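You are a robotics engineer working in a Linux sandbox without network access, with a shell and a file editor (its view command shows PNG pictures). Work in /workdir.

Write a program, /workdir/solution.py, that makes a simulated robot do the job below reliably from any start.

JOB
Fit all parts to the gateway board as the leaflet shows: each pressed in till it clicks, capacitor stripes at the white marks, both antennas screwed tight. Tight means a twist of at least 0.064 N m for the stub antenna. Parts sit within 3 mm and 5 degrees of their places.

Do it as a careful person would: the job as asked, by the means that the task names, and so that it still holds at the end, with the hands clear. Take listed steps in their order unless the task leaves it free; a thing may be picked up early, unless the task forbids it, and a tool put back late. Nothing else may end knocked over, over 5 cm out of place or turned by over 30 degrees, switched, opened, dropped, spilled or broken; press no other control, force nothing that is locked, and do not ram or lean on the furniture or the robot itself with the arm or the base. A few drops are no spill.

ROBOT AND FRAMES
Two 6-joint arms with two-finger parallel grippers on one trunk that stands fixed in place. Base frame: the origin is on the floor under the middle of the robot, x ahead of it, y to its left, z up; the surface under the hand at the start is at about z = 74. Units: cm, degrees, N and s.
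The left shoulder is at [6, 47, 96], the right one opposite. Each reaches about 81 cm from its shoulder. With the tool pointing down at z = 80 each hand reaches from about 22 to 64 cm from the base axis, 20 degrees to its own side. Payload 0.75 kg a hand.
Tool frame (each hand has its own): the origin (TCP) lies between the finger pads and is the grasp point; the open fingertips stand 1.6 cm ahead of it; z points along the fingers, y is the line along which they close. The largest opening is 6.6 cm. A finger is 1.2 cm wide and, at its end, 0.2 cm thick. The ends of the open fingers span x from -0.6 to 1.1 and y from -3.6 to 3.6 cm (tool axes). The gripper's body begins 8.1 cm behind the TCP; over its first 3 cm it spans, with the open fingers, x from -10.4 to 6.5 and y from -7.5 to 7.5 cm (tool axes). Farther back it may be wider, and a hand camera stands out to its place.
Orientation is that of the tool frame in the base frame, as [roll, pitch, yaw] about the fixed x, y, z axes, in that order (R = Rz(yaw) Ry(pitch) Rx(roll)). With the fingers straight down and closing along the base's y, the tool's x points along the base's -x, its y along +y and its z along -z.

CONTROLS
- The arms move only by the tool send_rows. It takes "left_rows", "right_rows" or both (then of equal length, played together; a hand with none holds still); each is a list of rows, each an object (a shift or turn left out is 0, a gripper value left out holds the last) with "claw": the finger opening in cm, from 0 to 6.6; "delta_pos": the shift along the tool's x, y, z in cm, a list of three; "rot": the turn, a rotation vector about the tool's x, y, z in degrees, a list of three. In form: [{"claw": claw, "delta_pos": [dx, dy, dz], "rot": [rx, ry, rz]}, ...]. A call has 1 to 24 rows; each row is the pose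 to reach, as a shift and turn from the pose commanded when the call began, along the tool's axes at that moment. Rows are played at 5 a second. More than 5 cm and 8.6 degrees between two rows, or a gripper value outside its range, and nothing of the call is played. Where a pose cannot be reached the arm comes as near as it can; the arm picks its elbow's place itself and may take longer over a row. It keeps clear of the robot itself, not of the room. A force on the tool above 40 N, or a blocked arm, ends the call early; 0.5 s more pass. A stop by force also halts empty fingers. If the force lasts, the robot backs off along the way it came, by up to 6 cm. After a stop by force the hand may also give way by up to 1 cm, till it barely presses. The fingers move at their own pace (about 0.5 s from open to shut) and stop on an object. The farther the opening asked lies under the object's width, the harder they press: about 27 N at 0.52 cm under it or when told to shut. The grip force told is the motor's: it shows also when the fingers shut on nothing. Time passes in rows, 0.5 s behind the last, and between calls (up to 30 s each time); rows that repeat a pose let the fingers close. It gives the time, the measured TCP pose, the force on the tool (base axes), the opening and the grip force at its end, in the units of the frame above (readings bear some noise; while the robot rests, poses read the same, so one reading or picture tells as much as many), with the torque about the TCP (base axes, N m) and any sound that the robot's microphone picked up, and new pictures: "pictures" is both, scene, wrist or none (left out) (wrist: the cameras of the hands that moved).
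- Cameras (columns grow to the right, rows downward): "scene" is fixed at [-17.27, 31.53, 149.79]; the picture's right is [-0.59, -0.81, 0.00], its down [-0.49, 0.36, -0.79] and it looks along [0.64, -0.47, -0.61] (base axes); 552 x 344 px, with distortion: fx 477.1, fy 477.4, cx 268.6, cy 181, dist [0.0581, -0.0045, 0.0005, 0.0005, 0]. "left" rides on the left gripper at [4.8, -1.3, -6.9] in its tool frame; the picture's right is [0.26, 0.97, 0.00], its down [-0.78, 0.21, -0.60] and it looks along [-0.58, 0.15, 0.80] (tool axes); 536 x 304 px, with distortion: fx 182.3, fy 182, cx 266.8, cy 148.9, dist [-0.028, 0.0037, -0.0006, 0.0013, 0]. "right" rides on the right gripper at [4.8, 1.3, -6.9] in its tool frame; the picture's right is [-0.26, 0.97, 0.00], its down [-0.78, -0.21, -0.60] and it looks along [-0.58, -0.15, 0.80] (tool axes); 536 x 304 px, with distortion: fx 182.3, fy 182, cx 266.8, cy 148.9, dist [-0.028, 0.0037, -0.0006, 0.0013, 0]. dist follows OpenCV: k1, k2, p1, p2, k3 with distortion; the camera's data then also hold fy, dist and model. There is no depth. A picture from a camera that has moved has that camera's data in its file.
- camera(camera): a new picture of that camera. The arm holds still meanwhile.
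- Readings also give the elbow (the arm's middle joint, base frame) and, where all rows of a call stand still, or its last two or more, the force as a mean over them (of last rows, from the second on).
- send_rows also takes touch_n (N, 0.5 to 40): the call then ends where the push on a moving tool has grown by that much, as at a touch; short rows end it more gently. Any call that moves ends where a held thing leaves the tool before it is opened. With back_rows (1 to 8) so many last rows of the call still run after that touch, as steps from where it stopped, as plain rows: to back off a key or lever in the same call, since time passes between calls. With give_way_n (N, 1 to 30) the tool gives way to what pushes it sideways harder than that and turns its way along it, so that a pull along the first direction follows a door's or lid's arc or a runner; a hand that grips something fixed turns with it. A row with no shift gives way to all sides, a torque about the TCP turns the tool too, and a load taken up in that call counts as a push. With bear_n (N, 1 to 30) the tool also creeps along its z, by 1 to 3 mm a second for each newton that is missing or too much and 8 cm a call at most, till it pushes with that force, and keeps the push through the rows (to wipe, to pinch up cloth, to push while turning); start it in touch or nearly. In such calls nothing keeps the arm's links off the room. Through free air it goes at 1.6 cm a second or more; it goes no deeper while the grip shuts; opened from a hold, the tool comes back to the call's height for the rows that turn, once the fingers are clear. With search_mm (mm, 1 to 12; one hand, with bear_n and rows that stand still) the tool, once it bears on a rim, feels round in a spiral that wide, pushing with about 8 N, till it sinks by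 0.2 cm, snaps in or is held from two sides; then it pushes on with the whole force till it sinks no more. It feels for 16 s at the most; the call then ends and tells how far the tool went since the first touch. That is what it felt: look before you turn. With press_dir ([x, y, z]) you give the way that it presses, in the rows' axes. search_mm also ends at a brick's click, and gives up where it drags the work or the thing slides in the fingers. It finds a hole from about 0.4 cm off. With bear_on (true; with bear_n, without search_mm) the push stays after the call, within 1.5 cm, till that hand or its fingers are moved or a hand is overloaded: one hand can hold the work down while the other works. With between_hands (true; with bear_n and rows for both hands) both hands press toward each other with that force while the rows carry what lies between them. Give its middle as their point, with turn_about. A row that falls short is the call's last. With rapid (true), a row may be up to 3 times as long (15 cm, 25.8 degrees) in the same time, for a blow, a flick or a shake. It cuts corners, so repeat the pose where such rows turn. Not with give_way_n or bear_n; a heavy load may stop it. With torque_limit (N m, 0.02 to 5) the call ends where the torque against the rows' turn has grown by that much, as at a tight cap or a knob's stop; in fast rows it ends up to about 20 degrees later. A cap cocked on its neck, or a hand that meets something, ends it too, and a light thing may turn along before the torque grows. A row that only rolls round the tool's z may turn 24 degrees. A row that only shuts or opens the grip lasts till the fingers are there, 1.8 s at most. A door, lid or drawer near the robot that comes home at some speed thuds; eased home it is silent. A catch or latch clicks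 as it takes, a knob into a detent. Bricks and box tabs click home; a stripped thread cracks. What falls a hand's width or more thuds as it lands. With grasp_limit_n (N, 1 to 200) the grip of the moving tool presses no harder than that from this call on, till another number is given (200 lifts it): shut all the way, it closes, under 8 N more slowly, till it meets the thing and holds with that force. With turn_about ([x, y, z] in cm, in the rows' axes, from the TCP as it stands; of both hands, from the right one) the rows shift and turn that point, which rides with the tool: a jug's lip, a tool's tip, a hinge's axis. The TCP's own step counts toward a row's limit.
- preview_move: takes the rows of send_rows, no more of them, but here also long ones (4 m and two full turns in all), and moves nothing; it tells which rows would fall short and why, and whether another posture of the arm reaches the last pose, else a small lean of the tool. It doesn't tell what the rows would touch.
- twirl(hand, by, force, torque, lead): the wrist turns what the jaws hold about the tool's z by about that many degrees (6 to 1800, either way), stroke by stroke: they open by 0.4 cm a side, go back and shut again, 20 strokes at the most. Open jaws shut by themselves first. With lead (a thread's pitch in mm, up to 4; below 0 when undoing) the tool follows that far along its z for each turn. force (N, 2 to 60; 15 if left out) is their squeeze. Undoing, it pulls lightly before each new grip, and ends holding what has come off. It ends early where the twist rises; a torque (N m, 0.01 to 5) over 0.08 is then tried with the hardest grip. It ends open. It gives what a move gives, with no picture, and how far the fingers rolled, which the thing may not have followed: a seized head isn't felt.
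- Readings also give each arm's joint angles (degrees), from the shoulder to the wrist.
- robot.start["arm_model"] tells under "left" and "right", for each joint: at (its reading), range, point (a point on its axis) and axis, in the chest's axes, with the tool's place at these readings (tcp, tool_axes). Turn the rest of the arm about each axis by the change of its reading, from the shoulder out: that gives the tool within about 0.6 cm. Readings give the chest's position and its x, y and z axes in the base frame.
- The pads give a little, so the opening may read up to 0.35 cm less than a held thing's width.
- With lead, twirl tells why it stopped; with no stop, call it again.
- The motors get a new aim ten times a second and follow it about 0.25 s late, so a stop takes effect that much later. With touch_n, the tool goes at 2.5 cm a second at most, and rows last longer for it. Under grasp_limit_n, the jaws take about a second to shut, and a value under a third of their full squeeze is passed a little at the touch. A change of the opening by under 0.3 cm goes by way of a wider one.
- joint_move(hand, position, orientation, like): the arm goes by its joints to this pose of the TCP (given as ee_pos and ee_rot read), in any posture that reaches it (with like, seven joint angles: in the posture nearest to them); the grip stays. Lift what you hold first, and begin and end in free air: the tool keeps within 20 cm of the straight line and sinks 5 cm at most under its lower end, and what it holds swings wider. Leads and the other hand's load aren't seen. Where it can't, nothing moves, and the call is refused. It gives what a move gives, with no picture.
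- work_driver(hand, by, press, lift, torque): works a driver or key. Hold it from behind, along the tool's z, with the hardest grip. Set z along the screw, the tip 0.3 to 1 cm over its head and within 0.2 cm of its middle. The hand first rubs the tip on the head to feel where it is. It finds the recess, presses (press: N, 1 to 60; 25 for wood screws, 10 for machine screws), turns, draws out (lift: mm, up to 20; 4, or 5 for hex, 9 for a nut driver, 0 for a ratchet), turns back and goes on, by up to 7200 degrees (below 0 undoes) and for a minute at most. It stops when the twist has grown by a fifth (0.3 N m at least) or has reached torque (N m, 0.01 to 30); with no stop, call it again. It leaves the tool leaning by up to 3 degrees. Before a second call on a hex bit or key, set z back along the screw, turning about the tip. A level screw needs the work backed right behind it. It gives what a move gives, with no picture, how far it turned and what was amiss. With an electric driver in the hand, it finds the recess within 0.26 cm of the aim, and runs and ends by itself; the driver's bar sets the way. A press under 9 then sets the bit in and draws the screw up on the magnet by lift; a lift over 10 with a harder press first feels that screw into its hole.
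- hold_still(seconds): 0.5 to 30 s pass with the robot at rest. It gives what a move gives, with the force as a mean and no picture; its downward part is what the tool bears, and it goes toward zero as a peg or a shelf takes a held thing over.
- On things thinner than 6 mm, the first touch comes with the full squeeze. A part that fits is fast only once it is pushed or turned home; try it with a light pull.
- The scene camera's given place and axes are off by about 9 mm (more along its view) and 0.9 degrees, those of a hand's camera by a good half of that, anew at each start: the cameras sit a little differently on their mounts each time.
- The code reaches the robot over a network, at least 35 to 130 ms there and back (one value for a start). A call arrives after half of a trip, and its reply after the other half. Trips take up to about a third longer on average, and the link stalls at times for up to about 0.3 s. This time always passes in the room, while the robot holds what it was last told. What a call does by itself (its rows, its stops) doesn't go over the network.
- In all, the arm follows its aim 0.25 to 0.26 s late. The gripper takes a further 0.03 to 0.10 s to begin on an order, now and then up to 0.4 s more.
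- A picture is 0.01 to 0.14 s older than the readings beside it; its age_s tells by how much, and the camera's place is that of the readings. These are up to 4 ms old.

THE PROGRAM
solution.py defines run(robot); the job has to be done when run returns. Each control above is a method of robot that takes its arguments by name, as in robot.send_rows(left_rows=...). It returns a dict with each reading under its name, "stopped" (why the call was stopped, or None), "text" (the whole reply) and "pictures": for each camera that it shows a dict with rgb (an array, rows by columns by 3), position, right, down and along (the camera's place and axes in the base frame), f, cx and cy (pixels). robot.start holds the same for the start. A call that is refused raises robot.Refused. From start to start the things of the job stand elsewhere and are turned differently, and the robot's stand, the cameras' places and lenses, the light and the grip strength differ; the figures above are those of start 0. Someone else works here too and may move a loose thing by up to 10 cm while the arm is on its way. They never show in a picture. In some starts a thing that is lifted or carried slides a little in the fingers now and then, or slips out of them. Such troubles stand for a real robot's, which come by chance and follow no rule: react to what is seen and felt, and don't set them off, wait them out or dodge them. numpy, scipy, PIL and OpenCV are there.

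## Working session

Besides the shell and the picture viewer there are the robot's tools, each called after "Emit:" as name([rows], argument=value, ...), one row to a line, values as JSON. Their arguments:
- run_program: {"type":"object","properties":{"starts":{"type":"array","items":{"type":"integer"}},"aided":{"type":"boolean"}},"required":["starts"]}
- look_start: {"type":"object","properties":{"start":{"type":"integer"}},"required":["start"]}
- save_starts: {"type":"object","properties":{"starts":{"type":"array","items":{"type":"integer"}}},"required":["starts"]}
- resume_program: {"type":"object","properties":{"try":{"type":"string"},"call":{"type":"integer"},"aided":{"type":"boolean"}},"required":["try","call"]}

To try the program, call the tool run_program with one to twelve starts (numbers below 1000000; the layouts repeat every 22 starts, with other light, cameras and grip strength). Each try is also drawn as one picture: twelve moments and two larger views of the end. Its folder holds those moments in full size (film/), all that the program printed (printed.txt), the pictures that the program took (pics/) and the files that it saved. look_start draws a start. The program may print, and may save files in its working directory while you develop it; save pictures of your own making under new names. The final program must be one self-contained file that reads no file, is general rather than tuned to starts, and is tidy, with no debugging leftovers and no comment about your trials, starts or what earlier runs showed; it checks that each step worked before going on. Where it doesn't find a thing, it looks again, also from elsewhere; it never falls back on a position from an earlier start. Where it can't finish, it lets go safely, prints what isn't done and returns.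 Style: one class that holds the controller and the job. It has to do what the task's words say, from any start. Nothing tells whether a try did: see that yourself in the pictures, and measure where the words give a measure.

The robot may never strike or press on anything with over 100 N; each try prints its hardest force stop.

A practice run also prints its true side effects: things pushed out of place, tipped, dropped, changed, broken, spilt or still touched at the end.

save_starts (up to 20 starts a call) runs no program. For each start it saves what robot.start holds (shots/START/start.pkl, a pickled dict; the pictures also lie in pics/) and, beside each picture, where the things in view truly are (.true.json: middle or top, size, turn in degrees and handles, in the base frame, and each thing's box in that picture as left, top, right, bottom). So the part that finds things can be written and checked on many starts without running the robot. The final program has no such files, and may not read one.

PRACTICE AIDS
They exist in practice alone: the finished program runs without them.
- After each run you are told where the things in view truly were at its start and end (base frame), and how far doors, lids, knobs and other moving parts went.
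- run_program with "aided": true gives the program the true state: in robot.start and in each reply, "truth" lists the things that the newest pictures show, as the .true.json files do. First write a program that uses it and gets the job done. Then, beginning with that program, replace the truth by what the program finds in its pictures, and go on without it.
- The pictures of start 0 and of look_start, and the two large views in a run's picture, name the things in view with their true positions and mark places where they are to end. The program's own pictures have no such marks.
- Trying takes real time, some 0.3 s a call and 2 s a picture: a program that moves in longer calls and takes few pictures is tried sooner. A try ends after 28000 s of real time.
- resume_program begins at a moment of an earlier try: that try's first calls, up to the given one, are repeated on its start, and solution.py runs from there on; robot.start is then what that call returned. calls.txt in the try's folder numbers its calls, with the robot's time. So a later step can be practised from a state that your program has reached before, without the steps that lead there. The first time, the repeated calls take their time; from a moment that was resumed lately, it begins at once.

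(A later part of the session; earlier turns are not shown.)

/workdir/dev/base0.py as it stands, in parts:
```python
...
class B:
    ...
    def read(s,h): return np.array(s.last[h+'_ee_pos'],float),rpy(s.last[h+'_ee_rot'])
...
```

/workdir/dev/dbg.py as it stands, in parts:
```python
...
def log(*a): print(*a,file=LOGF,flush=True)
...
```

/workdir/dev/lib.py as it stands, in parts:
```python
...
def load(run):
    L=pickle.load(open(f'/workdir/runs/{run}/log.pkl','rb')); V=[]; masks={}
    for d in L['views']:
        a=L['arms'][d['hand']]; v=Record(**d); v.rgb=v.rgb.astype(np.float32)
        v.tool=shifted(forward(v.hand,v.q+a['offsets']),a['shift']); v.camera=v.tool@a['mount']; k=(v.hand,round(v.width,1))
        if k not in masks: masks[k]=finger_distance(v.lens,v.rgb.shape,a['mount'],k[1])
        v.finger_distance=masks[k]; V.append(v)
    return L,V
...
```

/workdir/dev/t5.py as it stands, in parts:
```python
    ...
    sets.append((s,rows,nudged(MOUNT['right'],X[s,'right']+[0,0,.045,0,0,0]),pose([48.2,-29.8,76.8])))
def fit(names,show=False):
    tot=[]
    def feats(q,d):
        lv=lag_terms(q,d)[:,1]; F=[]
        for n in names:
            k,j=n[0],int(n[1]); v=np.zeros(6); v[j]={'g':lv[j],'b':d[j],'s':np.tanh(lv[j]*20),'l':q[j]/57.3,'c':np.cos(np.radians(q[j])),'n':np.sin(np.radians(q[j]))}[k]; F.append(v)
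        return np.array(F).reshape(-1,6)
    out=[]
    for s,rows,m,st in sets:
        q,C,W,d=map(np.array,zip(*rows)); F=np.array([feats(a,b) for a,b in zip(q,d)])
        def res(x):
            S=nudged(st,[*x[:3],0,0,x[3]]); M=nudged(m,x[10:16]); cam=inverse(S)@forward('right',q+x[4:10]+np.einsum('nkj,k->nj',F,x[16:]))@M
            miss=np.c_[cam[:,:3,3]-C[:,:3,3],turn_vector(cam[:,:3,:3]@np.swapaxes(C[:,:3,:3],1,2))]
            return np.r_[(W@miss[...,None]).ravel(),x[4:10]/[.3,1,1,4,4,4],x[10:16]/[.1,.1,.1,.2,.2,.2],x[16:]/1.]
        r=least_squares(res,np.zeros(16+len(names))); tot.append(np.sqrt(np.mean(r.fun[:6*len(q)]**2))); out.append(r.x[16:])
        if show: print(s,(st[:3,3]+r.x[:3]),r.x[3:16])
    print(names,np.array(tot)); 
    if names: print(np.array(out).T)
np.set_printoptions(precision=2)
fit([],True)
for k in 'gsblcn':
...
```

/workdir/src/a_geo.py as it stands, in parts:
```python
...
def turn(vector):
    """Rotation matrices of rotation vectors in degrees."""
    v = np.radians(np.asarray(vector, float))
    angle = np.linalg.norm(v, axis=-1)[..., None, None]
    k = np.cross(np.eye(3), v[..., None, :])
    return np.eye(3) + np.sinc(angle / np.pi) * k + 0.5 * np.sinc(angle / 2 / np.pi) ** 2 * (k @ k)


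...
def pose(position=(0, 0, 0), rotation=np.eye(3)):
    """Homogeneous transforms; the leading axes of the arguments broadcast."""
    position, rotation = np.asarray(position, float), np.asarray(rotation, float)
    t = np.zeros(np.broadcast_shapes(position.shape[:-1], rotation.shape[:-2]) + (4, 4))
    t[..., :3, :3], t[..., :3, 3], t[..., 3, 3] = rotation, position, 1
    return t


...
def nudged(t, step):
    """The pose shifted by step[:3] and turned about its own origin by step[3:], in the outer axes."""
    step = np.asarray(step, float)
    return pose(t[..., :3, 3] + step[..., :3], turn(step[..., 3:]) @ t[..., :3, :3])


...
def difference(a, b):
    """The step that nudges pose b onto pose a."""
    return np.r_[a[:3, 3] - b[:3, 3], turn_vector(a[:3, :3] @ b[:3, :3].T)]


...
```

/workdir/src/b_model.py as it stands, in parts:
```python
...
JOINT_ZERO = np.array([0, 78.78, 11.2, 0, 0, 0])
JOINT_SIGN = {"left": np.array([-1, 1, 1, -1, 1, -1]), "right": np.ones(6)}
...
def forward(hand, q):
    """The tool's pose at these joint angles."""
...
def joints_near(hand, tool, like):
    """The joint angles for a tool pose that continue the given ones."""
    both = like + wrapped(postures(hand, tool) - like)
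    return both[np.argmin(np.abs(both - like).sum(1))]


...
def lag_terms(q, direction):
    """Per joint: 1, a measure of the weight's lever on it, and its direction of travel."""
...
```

```bash
cd /workdir/runs; cut -c1-330 007_start0/log.txt
```

```text
  #1 t1.9 join0 l [-28.36  70.65  23.33] z [ 0.01 -0.   -1.  ] F [ 5. -3.  3.] w 6.59 0.1  
===== small shield can
  #2 t3.7 join0 r [-12.33 -20.95   7.94] z [-0.01  0.   -1.  ] F [ 1. -0.  3.] w 6.62 0.0  
  #3 t4.7 send1 r [-12.39 -20.94   7.82] z [-0.  0. -1.] F [3. 1. 3.] w 4.71 0.0 {'pictures': 'wrist'} 
  #4 t6.1 send3 r [-12.35 -20.95   1.63] z [-0.  0. -1.] F [ 2. -0.  3.] w 4.71 0.0  
  #5 t7.4 send3 r [-12.32 -20.97  -0.86] z [-0. -0. -1.] F [-4. -1.  3.] w 4.71 0.0 {'pictures': 'wrist'} 
err [-0.01 -0.    0.07 -0.02  0.09 -0.26]
TRUTH small shield can in tool [ 0.34 -0.    1.38] in board [-12.62 -21.14  -2.23] yaw 29.0 tilt 0
  #6 t8.4 send1 r [-12.21 -20.98  -0.94] z [ 0. -0. -1.] F [-2. -1.  3.] w 2.57 23.8 {'pictures': 'wrist'} 
TRUTH small shield can in tool [0.43 0.29 1.19] in board [-12.72 -20.94  -2.13] yaw 30.0 tilt 1
  #7 t10.1 send5 r [-12.25 -21.     3.27] z [ 0.01 -0.   -1.  ] F [-1. -2. -5.] w 2.57 23.6 {'pictures': 'wrist'} 
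TRUTH small shield can in tool [0.48 0.34 1.2 ] in board [-12.82 -20.95   2.07] yaw 30.0 tilt 1
  #8 t11.1 send2 r [-12.37 -21.02   7.26] z [ 0. -0. -1.] F [-2. -0. -6.] w 2.57 23.9  
  #9 t13.4 join0 r [6.14 0.91 7.71] z [ 0.01 -0.01 -1.  ] F [-19.  -8.   0.] w 2.58 23.8  
  #10 t14.2 send1 r [6.19 0.93 7.69] z [ 0.01 -0.01 -1.  ] F [-19.  -8.   0.] w 2.58 23.9 {'pictures': 'wrist'} 
TRUTH small shield can in tool [1.3  1.14 1.3 ] in board [4.9  2.07 6.37] yaw 0.0 tilt 1
  #11 t15.4 send3 r [6.29 0.99 3.44] z [ 0.01 -0.   -1.  ] F [0. 1. 3.] w 2.58 23.8  
  #12 t16.2 send1 r [6.17 0.87 3.35] z [ 0.   -0.01 -1.  ] F [-12.  -5.  -1.] w 2.58 24.2  
  #13 t17.1 send1 r [6.22 0.88 3.37] z [ 0.   -0.01 -1.  ] F [ 7.  3. -0.] w 2.58 24.1  
  #14 t18.1 send2 r [6.24 0.86 2.59] z [ 0.01 -0.   -1.  ] F [4. 1. 3.] w 2.58 24.3  
  #15 t18.9 send1 r [6.23 0.85 2.56] z [ 0.01 -0.   -1.  ] F [3. 2. 3.] w 2.58 24.4 {'pictures': 'wrist'} 
TRUTH small shield can in tool [1.34 1.13 1.38] in board [4.9  1.97 1.17] yaw 0.0 tilt 1
err [ 0.01  0.05  0.16  0.06 -0.19  0.11]
  #16 t19.9 send1 r [6.23 0.85 2.24] z [ 0.01 -0.   -1.  ] F [3. 1. 3.] w 2.58 24.1  
   depth 0.3 [ 0.    0.06 -0.17  0.17 -0.19  0.13]
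  #17 t20.7 send1 r [6.24 0.87 2.13] z [ 0.01 -0.   -1.  ] F [13.  5.  8.] w 2.58 24.1  
   depth 0.6 [ 0.02  0.08 -0.28  0.16 -0.29  0.15]
  #18 t21.5 send1 r [6.27 0.89 2.12] z [ 0.01 -0.   -1.  ] F [5. 2. 9.] w 2.58 23.8  
   depth 0.9 [ 0.05  0.09 -0.28  0.25 -0.4   0.06]
  #19 t22.3 send1 r [6.34 0.89 2.11] z [ 0.02  0.   -1.  ] F [ 8.  4. 12.] w 2.58 23.4  
   depth 1.2 [ 0.12  0.09 -0.29  0.33 -0.61  0.07]
  #20 t23.1 send1 r [6.39 0.93 2.11] z [ 0.02  0.   -1.  ] F [ 9.  4. 13.] w 2.58 24.3  
   depth 1.5 [ 0.17  0.13 -0.29  0.4  -0.92  0.1 ]
  #21 t23.9 send1 r [6.45 0.96 2.1 ] z [ 0.02  0.   -1.  ] F [-4. -2. 16.] w 2.58 23.9  
   depth 1.8 [ 0.23  0.16 -0.31  0.49 -1.03  0.11]
  #22 t24.8 send1 r [6.55 0.96 2.08] z [ 0.03  0.01 -1.  ] F [-1.  0. 18.] w 2.58 23.4  
   depth 2.1 [ 0.33  0.16 -0.32  0.57 -1.33  0.13]
  #23 t25.6 send1 r [6.65 0.98 2.01] z [ 0.03  0.01 -1.  ] F [ 2.  1. 19.] w 2.6 24.1  
   depth 2.4 [ 0.43  0.18 -0.39  0.75 -1.55  0.05]
  #24 t26.4 send1 r [6.71 0.99 2.02] z [ 0.04  0.01 -1.  ] F [ 2.  1. 18.] w 2.6 24.2 {'pictures': 'wrist'} 
TRUTH small shield can in tool [1.35 1.07 1.21] in board [5.4  2.08 0.77] yaw 0.0 tilt 2
  #25 t43.2 send1 r [6.72 0.96 2.02] z [ 0.01 -0.01 -1.  ] F [-1. -1. 11.] w 2.6 23.5 {'bear_n': 25, 'search_mm': 4} the right tool went since the first touch: [0.01, -0.05, -0.02]
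[ 0.5   0.15 -0.38  0.   -0.56 -1.1 ]
  #26 t44.0 send1 r [6.76 1.   2.02] z [ 0.02 -0.01 -1.  ] F [-15.  -8.  11.] w 2.6 23.6 {'pictures': 'wrist'} 
TRUTH small shield can in tool [1.41 1.16 1.12] in board [5.4  2.18 0.87] yaw -1.0 tilt 1
  #27 t44.9 send1 r [6.86 1.21 2.15] z [ 0.02 -0.   -1.  ] F [-17.  -8.   2.] w 2.6 23.7  
  #28 t45.9 send1 r [6.81 1.72 2.25] z [ 0.03  0.   -1.  ] F [-9. -4.  2.] w 3.28 0.0  
  #29 t47.5 send4 r [6.8  2.43 7.87] z [ 0.03  0.   -1.  ] F [ 9.  4. -6.] w 3.28 0.0 {'pictures': 'wrist'} 
TRUTH small shield can in tool [1.71 0.52 7.06] in board [5.29 2.98 0.77] yaw 0.0 tilt 11
===== heat sink
  #30 t49.5 join0 r [-24.66  16.47   8.37] z [-0.  0. -1.] F [ 7. 10. -3.] w 3.28 0.1  
  #31 t50.5 send1 r [-24.63  16.44   8.4 ] z [ 0.    0.01 -1.  ] F [ 7. 10. -3.] w 4.59 0.1 {'pictures': 'wrist'} 
  #32 t51.9 send3 r [-24.84  16.21   1.79] z [-0.  0. -1.] F [1. 2. 3.] w 4.59 0.0  
  #33 t52.7 send1 r [-24.85  16.13   1.7 ] z [-0. -0. -1.] F [-5. -8.  1.] w 4.59 0.0  
  #34 t53.5 send1 r [-24.71  16.3    1.84] z [-0. -0. -1.] F [-5. -9.  2.] w 4.59 0.0  
  #35 t54.3 send1 r [-24.6   16.39   1.89] z [ 0. -0. -1.] F [-6. -9.  3.] w 4.59 0.1  
  #36 t55.5 send3 r [-24.62  16.37  -0.82] z [-0.   -0.01 -1.  ] F [-4. -7.  4.] w 4.59 0.1 {'pictures': 'wrist'} 
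err [ 0.   -0.13 -0.24 -0.29  0.07 -0.03]
TRUTH heat sink in tool [0.36 0.13 1.01] in board [-24.98  16.51  -1.83] yaw -2.0 tilt 0
  #37 t56.6 send1 r [-24.67  16.5   -0.81] z [-0.  0. -1.] F [-4. -5.  3.] w 2.55 25.7 {'pictures': 'wrist'} 
TRUTH heat sink in tool [0.42 0.69 1.03] in board [-25.09  17.21  -1.83] yaw -1.0 tilt 0
  #38 t58.3 send5 r [-24.52  16.61   3.54] z [ 0.  0. -1.] F [-1. -2. -7.] w 2.55 25.4 {'pictures': 'wrist'} 
TRUTH heat sink in tool [0.39 0.79 0.97] in board [-24.89  17.41   2.57] yaw -1.0 tilt 1
  #39 t59.4 send2 r [-24.51  16.59   7.26] z [ 0.  0. -1.] F [-2. -1. -6.] w 2.55 25.7  
  #40 t61.9 join0 r [-0.03 -1.21  8.05] z [-0. -0. -1.] F [-12.  -6.  -0.] w 2.55 25.4  
  #41 t62.7 send1 r [-0.03 -1.19  8.05] z [-0.  0. -1.] F [-13.  -5.  -0.] w 2.55 25.3 {'pictures': 'wrist'} 
TRUTH heat sink in tool [-0.61 -0.37  0.98] in board [ 0.33 -0.58  7.07] yaw 90.0 tilt 1
  #42 t63.9 send3 r [ 0.02 -1.17  4.05] z [ 0.  0. -1.] F [2. 2. 3.] w 2.55 25.1  
  #43 t65.1 send3 r [-0.03 -1.25  3.18] z [ 0.  0. -1.] F [3. 1. 3.] w 2.55 25.0  
  #44 t65.9 send1 r [-0.05 -1.25  3.15] z [ 0.  0. -1.] F [2. 1. 3.] w 2.55 25.4 {'pictures': 'wrist'} 
TRUTH heat sink in tool [-0.66 -0.38  0.98] in board [ 0.33 -0.58  2.17] yaw 90.0 tilt 1
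err [-0.05 -0.04  0.18 -0.04 -0.19  0.01]
  #45 t66.8 send1 r [-0.02 -1.24  2.83] z [ 0.  0. -1.] F [2. 1. 3.] w 2.55 25.7  
   depth 0.3 [-0.02 -0.04 -0.14 -0.03 -0.19 -0.07]
  #46 t67.6 send1 r [ 0.03 -1.16  2.61] z [ 0.  0. -1.] F [1. 1. 5.] w 2.55 25.4  
   depth 0.6 [ 0.03  0.05 -0.36  0.06 -0.39  0.04]
  #47 t68.4 send1 r [ 0.02 -1.13  2.26] z [ 0.01  0.   -1.  ] F [3. 2. 3.] w 2.55 25.6  
   depth 0.9 [ 0.02  0.07 -0.71  0.06 -0.49  0.06]
  #48 t69.2 send1 r [ 0.05 -1.16  2.07] z [ 0.01  0.   -1.  ] F [2. 0. 5.] w 2.55 25.0  
   depth 1.2 [ 0.04  0.05 -0.9   0.07 -0.48  0.07]
  #49 t70.0 send1 r [ 0.06 -1.13  1.98] z [ 0.01  0.   -1.  ] F [ 0. -0.  8.] w 2.55 25.3  heard: snap
   depth 1.5 [ 0.05  0.08 -0.99  0.06 -0.58  0.07]
  #50 t70.8 send1 r [ 0.07 -1.13  1.97] z [ 0.01  0.   -1.  ] F [-1. -1. 11.] w 2.55 24.8  
   depth 1.8 [ 0.06  0.08 -1.    0.06 -0.58  0.07]
  #51 t71.7 send1 r [ 0.07 -1.13  1.97] z [ 0.01  0.   -1.  ] F [-3. -1. 14.] w 2.55 24.9  
   depth 2.1 [ 0.06  0.08 -1.    0.06 -0.58  0.07]
  #52 t72.5 send1 r [ 0.1  -1.09  1.95] z [ 0.01  0.   -1.  ] F [-6. -4. 19.] w 2.55 25.4  
   depth 2.4 [ 0.09  0.12 -1.02  0.15 -0.69  0.07]
  #53 t73.3 send1 r [ 0.1  -1.09  1.94] z [ 0.01  0.   -1.  ] F [-6. -3. 19.] w 2.55 26.1 {'pictures': 'wrist'} 
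TRUTH heat sink in tool [-0.6  -0.33  0.87] in board [ 0.43 -0.48  1.07] yaw 90.0 tilt 0
  #54 t90.2 send1 r [ 0.13 -1.12  1.75] z [-0.01  0.   -1.  ] F [-3. -1. 11.] w 2.55 25.7 {'bear_n': 25, 'search_mm': 4} the right tool went since the first touch: [0.02, 0.02, -0.21]
[ 0.12  0.09 -1.21  0.06  0.45  0.47]
  #55 t91.0 send1 r [ 0.13 -1.12  1.75] z [-0.01  0.   -1.  ] F [ 4.  3. 11.] w 2.55 25.4 {'pictures': 'wrist'} 
TRUTH heat sink in tool [-0.63 -0.32  0.69] in board [ 0.43 -0.48  1.07] yaw 91.0 tilt 0
  #56 t91.8 send1 r [ 0.11 -1.12  1.78] z [-0.01  0.01 -1.  ] F [8. 4. 2.] w 2.55 25.7  
  #57 t92.8 send1 r [ 0.43 -1.5   1.8 ] z [-0.    0.01 -1.  ] F [ 5.  3. -1.] w 3.3 1.6  
  #58 t94.2 send4 r [ 0.99 -1.93  7.9 ] z [ 0.02  0.01 -1.  ] F [-2.  0. -5.] w 3.22 0.1 {'pictures': 'wrist'} heard: pop
TRUTH heat sink in tool [-1.34  0.69  6.75] in board [ 0.43 -0.48  1.17] yaw 90.0 tilt 0
===== five-way terminal plug
  #59 t96.3 join0 r [ -5.7  -49.25   8.98] z [-0.01 -0.   -1.  ] F [11. -8. -2.] w 3.22 0.1  
  #60 t97.6 send1 r [ -5.78 -49.19   8.99] z [-0.01 -0.   -1.  ] F [ 7. -5. -3.] w 3.38 0.0 {'pictures': 'wrist'} 
  #61 t99.0 send3 r [ -5.57 -49.16   2.52] z [-0. -0. -1.] F [ 2. -2.  4.] w 3.38 0.0  
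  #62 t99.8 send1 r [ -5.52 -49.04   2.41] z [-0.  0. -1.] F [-9.  7.  2.] w 3.38 0.1  
  #63 t100.6 send1 r [ -5.49 -49.07   2.42] z [-0.  0. -1.] F [-5.  3.  0.] w 3.38 0.1  
  #64 t101.4 send1 r [ -5.47 -49.08   2.43] z [-0.  0. -1.] F [-5.  4. -0.] w 3.38 0.0  
  #65 t102.7 send3 r [ -5.44 -49.09  -0.02] z [-0.  0. -1.] F [-5.  6.  3.] w 3.38 0.1 {'pictures': 'wrist'} 
err [-0.03  0.05 -0.04  0.12  0.11 -0.01]
TRUTH five-way terminal plug in tool [ 0.36 -0.06  1.61] in board [ -5.68 -49.36  -1.63] yaw 38.0 tilt 0
  #66 t103.7 send1 r [ -5.34 -49.15  -0.04] z [ 0. -0. -1.] F [-4.  3.  3.] w 1.27 22.3 {'pictures': 'wrist'} 
TRUTH five-way terminal plug in tool [ 0.38 -0.09  1.5 ] in board [ -5.58 -49.46  -1.53] yaw 38.0 tilt 1
  #67 t105.4 send5 r [ -5.38 -49.21   4.17] z [-0. -0. -1.] F [-1.  1. -6.] w 1.27 22.2 {'pictures': 'wrist'} 
TRUTH five-way terminal plug in tool [ 0.3  -0.07  1.5 ] in board [ -5.58 -49.46   2.67] yaw 38.0 tilt 0
  #68 t106.3 send1 r [ -5.32 -49.31   7.19] z [-0. -0. -1.] F [-2.  0. -4.] w 1.27 22.2  
  #69 t108.4 join0 r [-5.78  3.11  8.73] z [ 0.  0. -1.] F [11.  7. -3.] w 1.27 22.8  
  #70 t109.2 send1 r [-5.79  3.1   8.73] z [ 0. -0. -1.] F [12.  7. -3.] w 1.27 22.7 {'pictures': 'wrist'} 
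TRUTH five-way terminal plug in tool [ 0.75 -0.28  1.77] in board [-5.5   2.35  6.97] yaw 89.0 tilt 0
  #71 t110.4 send3 r [-5.96  2.96  4.82] z [ 0. -0. -1.] F [1. 2. 3.] w 1.27 21.9  
  #72 t111.3 send1 r [-5.99  2.94  4.66] z [-0.01 -0.   -1.  ] F [-10.  -5.   1.] w 1.27 22.8  
  #73 t112.1 send1 r [-5.75  3.06  4.86] z [ 0.  0. -1.] F [-4. -3. -2.] w 1.27 22.0  
  #74 t112.9 send1 r [-5.77  3.01  4.73] z [ 0.  0. -1.] F [5. 4. 1.] w 1.27 22.6  
  #75 t114.0 send2 r [-5.9   2.87  3.78] z [ 0.01 -0.   -1.  ] F [0. 0. 4.] w 1.27 22.0  
  #76 t114.9 send1 r [-5.87  2.88  3.8 ] z [-0. -0. -1.] F [-11.  -6.   2.] w 1.27 22.0  
  #77 t115.7 send1 r [-5.83  2.96  3.83] z [ 0. -0. -1.] F [-0. -1. -4.] w 1.27 22.0  
  #78 t116.5 send1 r [-5.86  2.92  3.86] z [-0. -0. -1.] F [-4. -2. -4.] w 1.27 22.4  
  #79 t117.3 send1 r [-5.84  2.93  3.88] z [ 0. -0. -1.] F [-4. -2. -3.] w 1.27 22.5 {'pictures': 'wrist'} 
TRUTH five-way terminal plug in tool [ 0.78 -0.34  1.81] in board [-5.5   2.15  2.07] yaw 89.0 tilt 0
err [-0.05 -0.07  0.13 -0.11  0.05 -0.02]
  #80 t118.2 send1 r [-5.8   2.95  3.89] z [ 0. -0. -1.] F [-3. -2. -2.] w 1.27 22.5  
   depth 0.3 [-0.01 -0.05  0.14 -0.11  0.05 -0.02]
  #81 t119.0 send1 r [-5.69  3.05  3.9 ] z [ 0.01  0.   -1.  ] F [-0. -0. -1.] w 1.27 22.3  
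   depth 0.6 [ 0.1   0.04  0.15  0.16 -0.27 -0.02]
  #82 t119.8 send1 r [-5.57  3.1   3.92] z [ 0.01  0.   -1.  ] F [-3. -2.  1.] w 1.27 22.3  
   depth 0.9 [ 0.23  0.1   0.17  0.32 -0.69 -0.03]
  #83 t120.6 send1 r [-5.51  3.13  3.78] z [ 0.02  0.01 -1.  ] F [-7. -3.  3.] w 1.27 22.6  
   depth 1.2 [ 0.28  0.12  0.03  0.42 -0.8  -0.02]
  #84 t121.6 send1 r [-5.48  3.15  3.76] z [ 0.02  0.01 -1.  ] F [-9. -5.  8.] w 1.27 22.3  
   depth 1.5 [ 0.31  0.14  0.01  0.51 -0.9  -0.02]
  #85 t122.4 send1 r [-5.39  3.21  3.76] z [ 0.02  0.01 -1.  ] F [-6. -4.  9.] w 1.27 22.7  
   depth 1.8 [ 0.4   0.2   0.01  0.59 -1.11  0.08]
  #86 t123.2 send1 r [-5.36  3.29  3.7 ] z [ 0.02  0.01 -1.  ] F [-3. -2. 12.] w 1.27 21.9  
   depth 2.1 [ 0.43  0.28 -0.05  0.68 -1.22  0.08]
  #87 t124.0 send1 r [-5.39  3.44  3.44] z [ 0.02  0.01 -1.  ] F [-9. -3. 13.] w 1.27 22.4  
   depth 2.4 [ 0.4   0.43 -0.31  0.79 -1.32  0.3 ]
  #88 t124.8 send1 r [-5.4   3.47  3.42] z [ 0.02  0.01 -1.  ] F [-8. -4. 13.] w 1.27 21.8 {'pictures': 'wrist'} 
TRUTH five-way terminal plug in tool [ 0.84 -0.35  1.55] in board [-5.01  2.65  1.87] yaw 90.0 tilt 6
  #89 t141.7 send1 r [-5.36  3.51  3.37] z [ 0.02  0.03 -1.  ] F [-5.  1. 11.] w 1.27 22.2 {'bear_n': 25, 'search_mm': 4} the right tool went since the first touch: [0.01, 0.04, -0.04]
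[ 0.43  0.5  -0.38  1.56 -0.82  0.72]
  #90 t142.5 send1 r [-5.36  3.51  3.37] z [ 0.02  0.03 -1.  ] F [-3.  4. 11.] w 1.27 22.2 {'pictures': 'wrist'} 
TRUTH five-way terminal plug in tool [ 0.8  -0.32  1.49] in board [-5.01  2.75  1.87] yaw 90.0 tilt 7
  #91 t143.3 send1 r [-5.36  3.5   3.41] z [ 0.02  0.03 -1.  ] F [2. 7. 3.] w 1.27 22.7  
  #92 t144.3 send1 r [-4.95  2.86  3.39] z [ 0.02  0.03 -1.  ] F [2. 5. 1.] w 2.05 2.5  
  #93 t145.8 send4 r [-3.98  1.52  9.54] z [ 0.03  0.02 -1.  ] F [-0.  0. -5.] w 1.96 0.1 {'pictures': 'wrist'} 
TRUTH five-way terminal plug in tool [-1.06 -0.34  9.12] in board [-3.31  2.77  0.47] yaw 91.0 tilt 90
===== plug-in relay
  #94 t149.1 join0 r [-18.91   5.02   9.8 ] z [ 0.01  0.   -1.  ] F [ 8.  7. -2.] w 1.96 0.0  
  #95 t150.1 send1 r [-18.95   5.05   9.8 ] z [ 0.    0.01 -1.  ] F [ 8.  6. -2.] w 4.44 0.1 {'pictures': 'wrist'} 
  #96 t151.6 send3 r [-19.06   4.79   3.02] z [-0. -0. -1.] F [1. 1. 3.] w 4.44 0.0  
  #97 t152.4 send1 r [-18.96   4.75   3.14] z [-0. -0. -1.] F [-2. -4. -4.] w 4.44 0.0  
  #98 t153.2 send1 r [-18.77   4.99   3.21] z [ 0.01  0.   -1.  ] F [ 2. -0. -3.] w 4.44 0.0  
  #99 t154.0 send1 r [-18.84   4.96   3.23] z [ 0.  0. -1.] F [ 2.  2. -3.] w 4.44 0.1  
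  #100 t155.2 send3 r [-18.92   4.97   0.65] z [-0. -0. -1.] F [2. 1. 4.] w 4.44 0.2 {'pictures': 'wrist'} 
err [ 0.08 -0.07 -0.07 -0.13  0.17 -0.31]
TRUTH plug-in relay in tool [ 0.43 -0.07  1.78] in board [-19.04   5.38  -1.13] yaw 96.0 tilt 0
  #101 t156.2 send1 r [-18.92   4.99   0.6 ] z [-0. -0. -1.] F [2. 1. 5.] w 2.26 24.9 {'pictures': 'wrist'} 
TRUTH plug-in relay in tool [0.46 0.34 1.74] in board [-18.64   5.49  -1.13] yaw 95.0 tilt 0
  #102 t158.0 send5 r [-18.97   5.03   4.82] z [ 0. -0. -1.] F [-1. -1. -6.] w 2.26 24.4 {'pictures': 'wrist'} 
TRUTH plug-in relay in tool [0.42 0.38 1.75] in board [-18.64   5.49   3.07] yaw 95.0 tilt 0
  #103 t158.9 send1 r [-18.97   4.94   7.19] z [ 0. -0. -1.] F [-0. -2. -6.] w 2.26 24.0  
  #104 t162.2 join0 r [-5.66 -9.12  9.34] z [-0. -0. -1.] F [-9. -2.  1.] w 2.26 24.6  
  #105 t163.0 send1 r [-5.63 -9.12  9.34] z [-0. -0. -1.] F [-8. -2.  1.] w 2.26 24.8 {'pictures': 'wrist'} 
TRUTH plug-in relay in tool [-1.37 -0.56  1.67] in board [-5.08 -7.75  7.67] yaw -91.0 tilt 1
  #106 t164.3 send3 r [-5.7  -9.08  5.26] z [-0.  0. -1.] F [2. 2. 3.] w 2.26 24.5  
  #107 t165.1 send1 r [-5.59 -9.16  5.29] z [-0.  0. -1.] F [-1. -0. -4.] w 2.26 24.7  
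  #108 t165.9 send1 r [-5.63 -9.19  5.33] z [-0.  0. -1.] F [ 0.  1. -6.] w 2.26 24.5  
  #109 t166.7 send1 r [-5.54 -9.15  5.42] z [-0.  0. -1.] F [-3. -1. -5.] w 2.26 24.7  
  #110 t167.8 send2 r [-5.64 -9.17  4.44] z [-0.01  0.   -1.  ] F [-1.  0.  3.] w 2.26 24.2  
  #111 t168.6 send1 r [-5.6  -9.19  4.6 ] z [-0.01  0.   -1.  ] F [ 3.  1. -6.] w 2.26 24.0  
  #112 t169.4 send1 r [-5.59 -9.19  4.62] z [-0.  0. -1.] F [ 3.  1. -6.] w 2.26 24.8 {'pictures': 'wrist'} 
TRUTH plug-in relay in tool [-1.34 -0.51  1.75] in board [-5.08 -7.85  2.87] yaw -91.0 tilt 0
err [-0.03  0.    0.17 -0.03  0.11 -0.11]
  #113 t170.2 send1 r [-5.53 -9.15  4.63] z [-0.  0. -1.] F [ 4.  1. -4.] w 2.26 24.4  
   depth 0.3 [ 0.04  0.03  0.17  0.06  0.   -0.12]
  #114 t171.0 send1 r [-5.32 -9.1   4.63] z [ 0.01  0.01 -1.  ] F [ 3.  1. -1.] w 2.26 24.7  
   depth 0.6 [ 0.25  0.08  0.18  0.21 -0.6   0.08]
  #115 t171.8 send1 r [-5.17 -9.07  4.64] z [ 0.02  0.01 -1.  ] F [4. 2. 1.] w 2.26 24.3  
   depth 0.9 [ 0.4   0.12  0.18  0.37 -1.02  0.07]
  #116 t172.6 send1 r [-5.04 -9.03  4.62] z [ 0.02  0.01 -1.  ] F [2. 1. 3.] w 2.26 24.6  
   depth 1.2 [ 0.53  0.15  0.17  0.43 -1.43  0.07]
  #117 t173.4 send1 r [-5.01 -8.98  4.27] z [ 0.02  0.01 -1.  ] F [2. 2. 3.] w 2.26 24.1  
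   depth 1.5 [ 0.55  0.2  -0.19  0.54 -1.53  0.09]
  #118 t174.3 send1 r [-4.99 -8.98  4.25] z [ 0.02  0.01 -1.  ] F [0. 0. 7.] w 2.26 24.5  
   depth 1.8 [ 0.57  0.2  -0.21  0.55 -1.53  0.09]
  #119 t175.1 send1 r [-4.93 -9.01  4.2 ] z [ 0.03  0.01 -1.  ] F [-1.  0. 13.] w 2.26 24.3  
   depth 2.1 [ 0.64  0.17 -0.26  0.63 -1.73  0.09]
  #120 t175.9 send1 r [-4.88 -9.01  4.19] z [ 0.03  0.01 -1.  ] F [-2. -0. 18.] w 2.26 24.6  
   depth 2.4 [ 0.69  0.17 -0.27  0.62 -1.83  0.09]
  #121 t176.7 send1 r [-4.9  -9.13  3.45] z [ 0.03  0.01 -1.  ] F [2. 1. 3.] w 2.26 24.3 {'pictures': 'wrist'} 
TRUTH plug-in relay in tool [-1.37 -0.57  1.72] in board [-4.28 -7.74  1.77] yaw -91.0 tilt 1
  #122 t194.0 send1 r [-4.88 -9.12  3.38] z [ 0.05  0.02 -1.  ] F [ 1. -0. 11.] w 2.26 24.6 {'bear_n': 25, 'search_mm': 4} the right tool went since the first touch: [-0.01, 0.01, -0.01]
[ 0.69  0.06 -1.08  1.16 -3.08 -0.37]
  #123 t194.8 send1 r [-4.89 -9.12  3.38] z [ 0.05  0.02 -1.  ] F [-1. -0. 11.] w 2.26 24.5 {'pictures': 'wrist'} 
TRUTH plug-in relay in tool [-1.34 -0.51  1.77] in board [-4.28 -7.74  1.67] yaw -91.0 tilt 2
  #124 t195.6 send1 r [-4.88 -9.12  3.41] z [ 0.05  0.02 -1.  ] F [9. 2. 4.] w 2.26 24.9  
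  #125 t196.6 send1 r [-5.11 -9.13  3.28] z [ 0.05  0.03 -1.  ] F [5. 1. 1.] w 2.96 0.8  
  #126 t198.0 send4 r [-5.5  -9.28  8.68] z [ 0.03  0.02 -1.  ] F [-1. -1. -5.] w 2.96 0.0 {'pictures': 'wrist'} 
TRUTH plug-in relay in tool [-1.5  -0.98  7.08] in board [-4.28 -7.64  1.67] yaw -90.0 tilt 4
real 335.4631395339966 cpu 4.252789144
```

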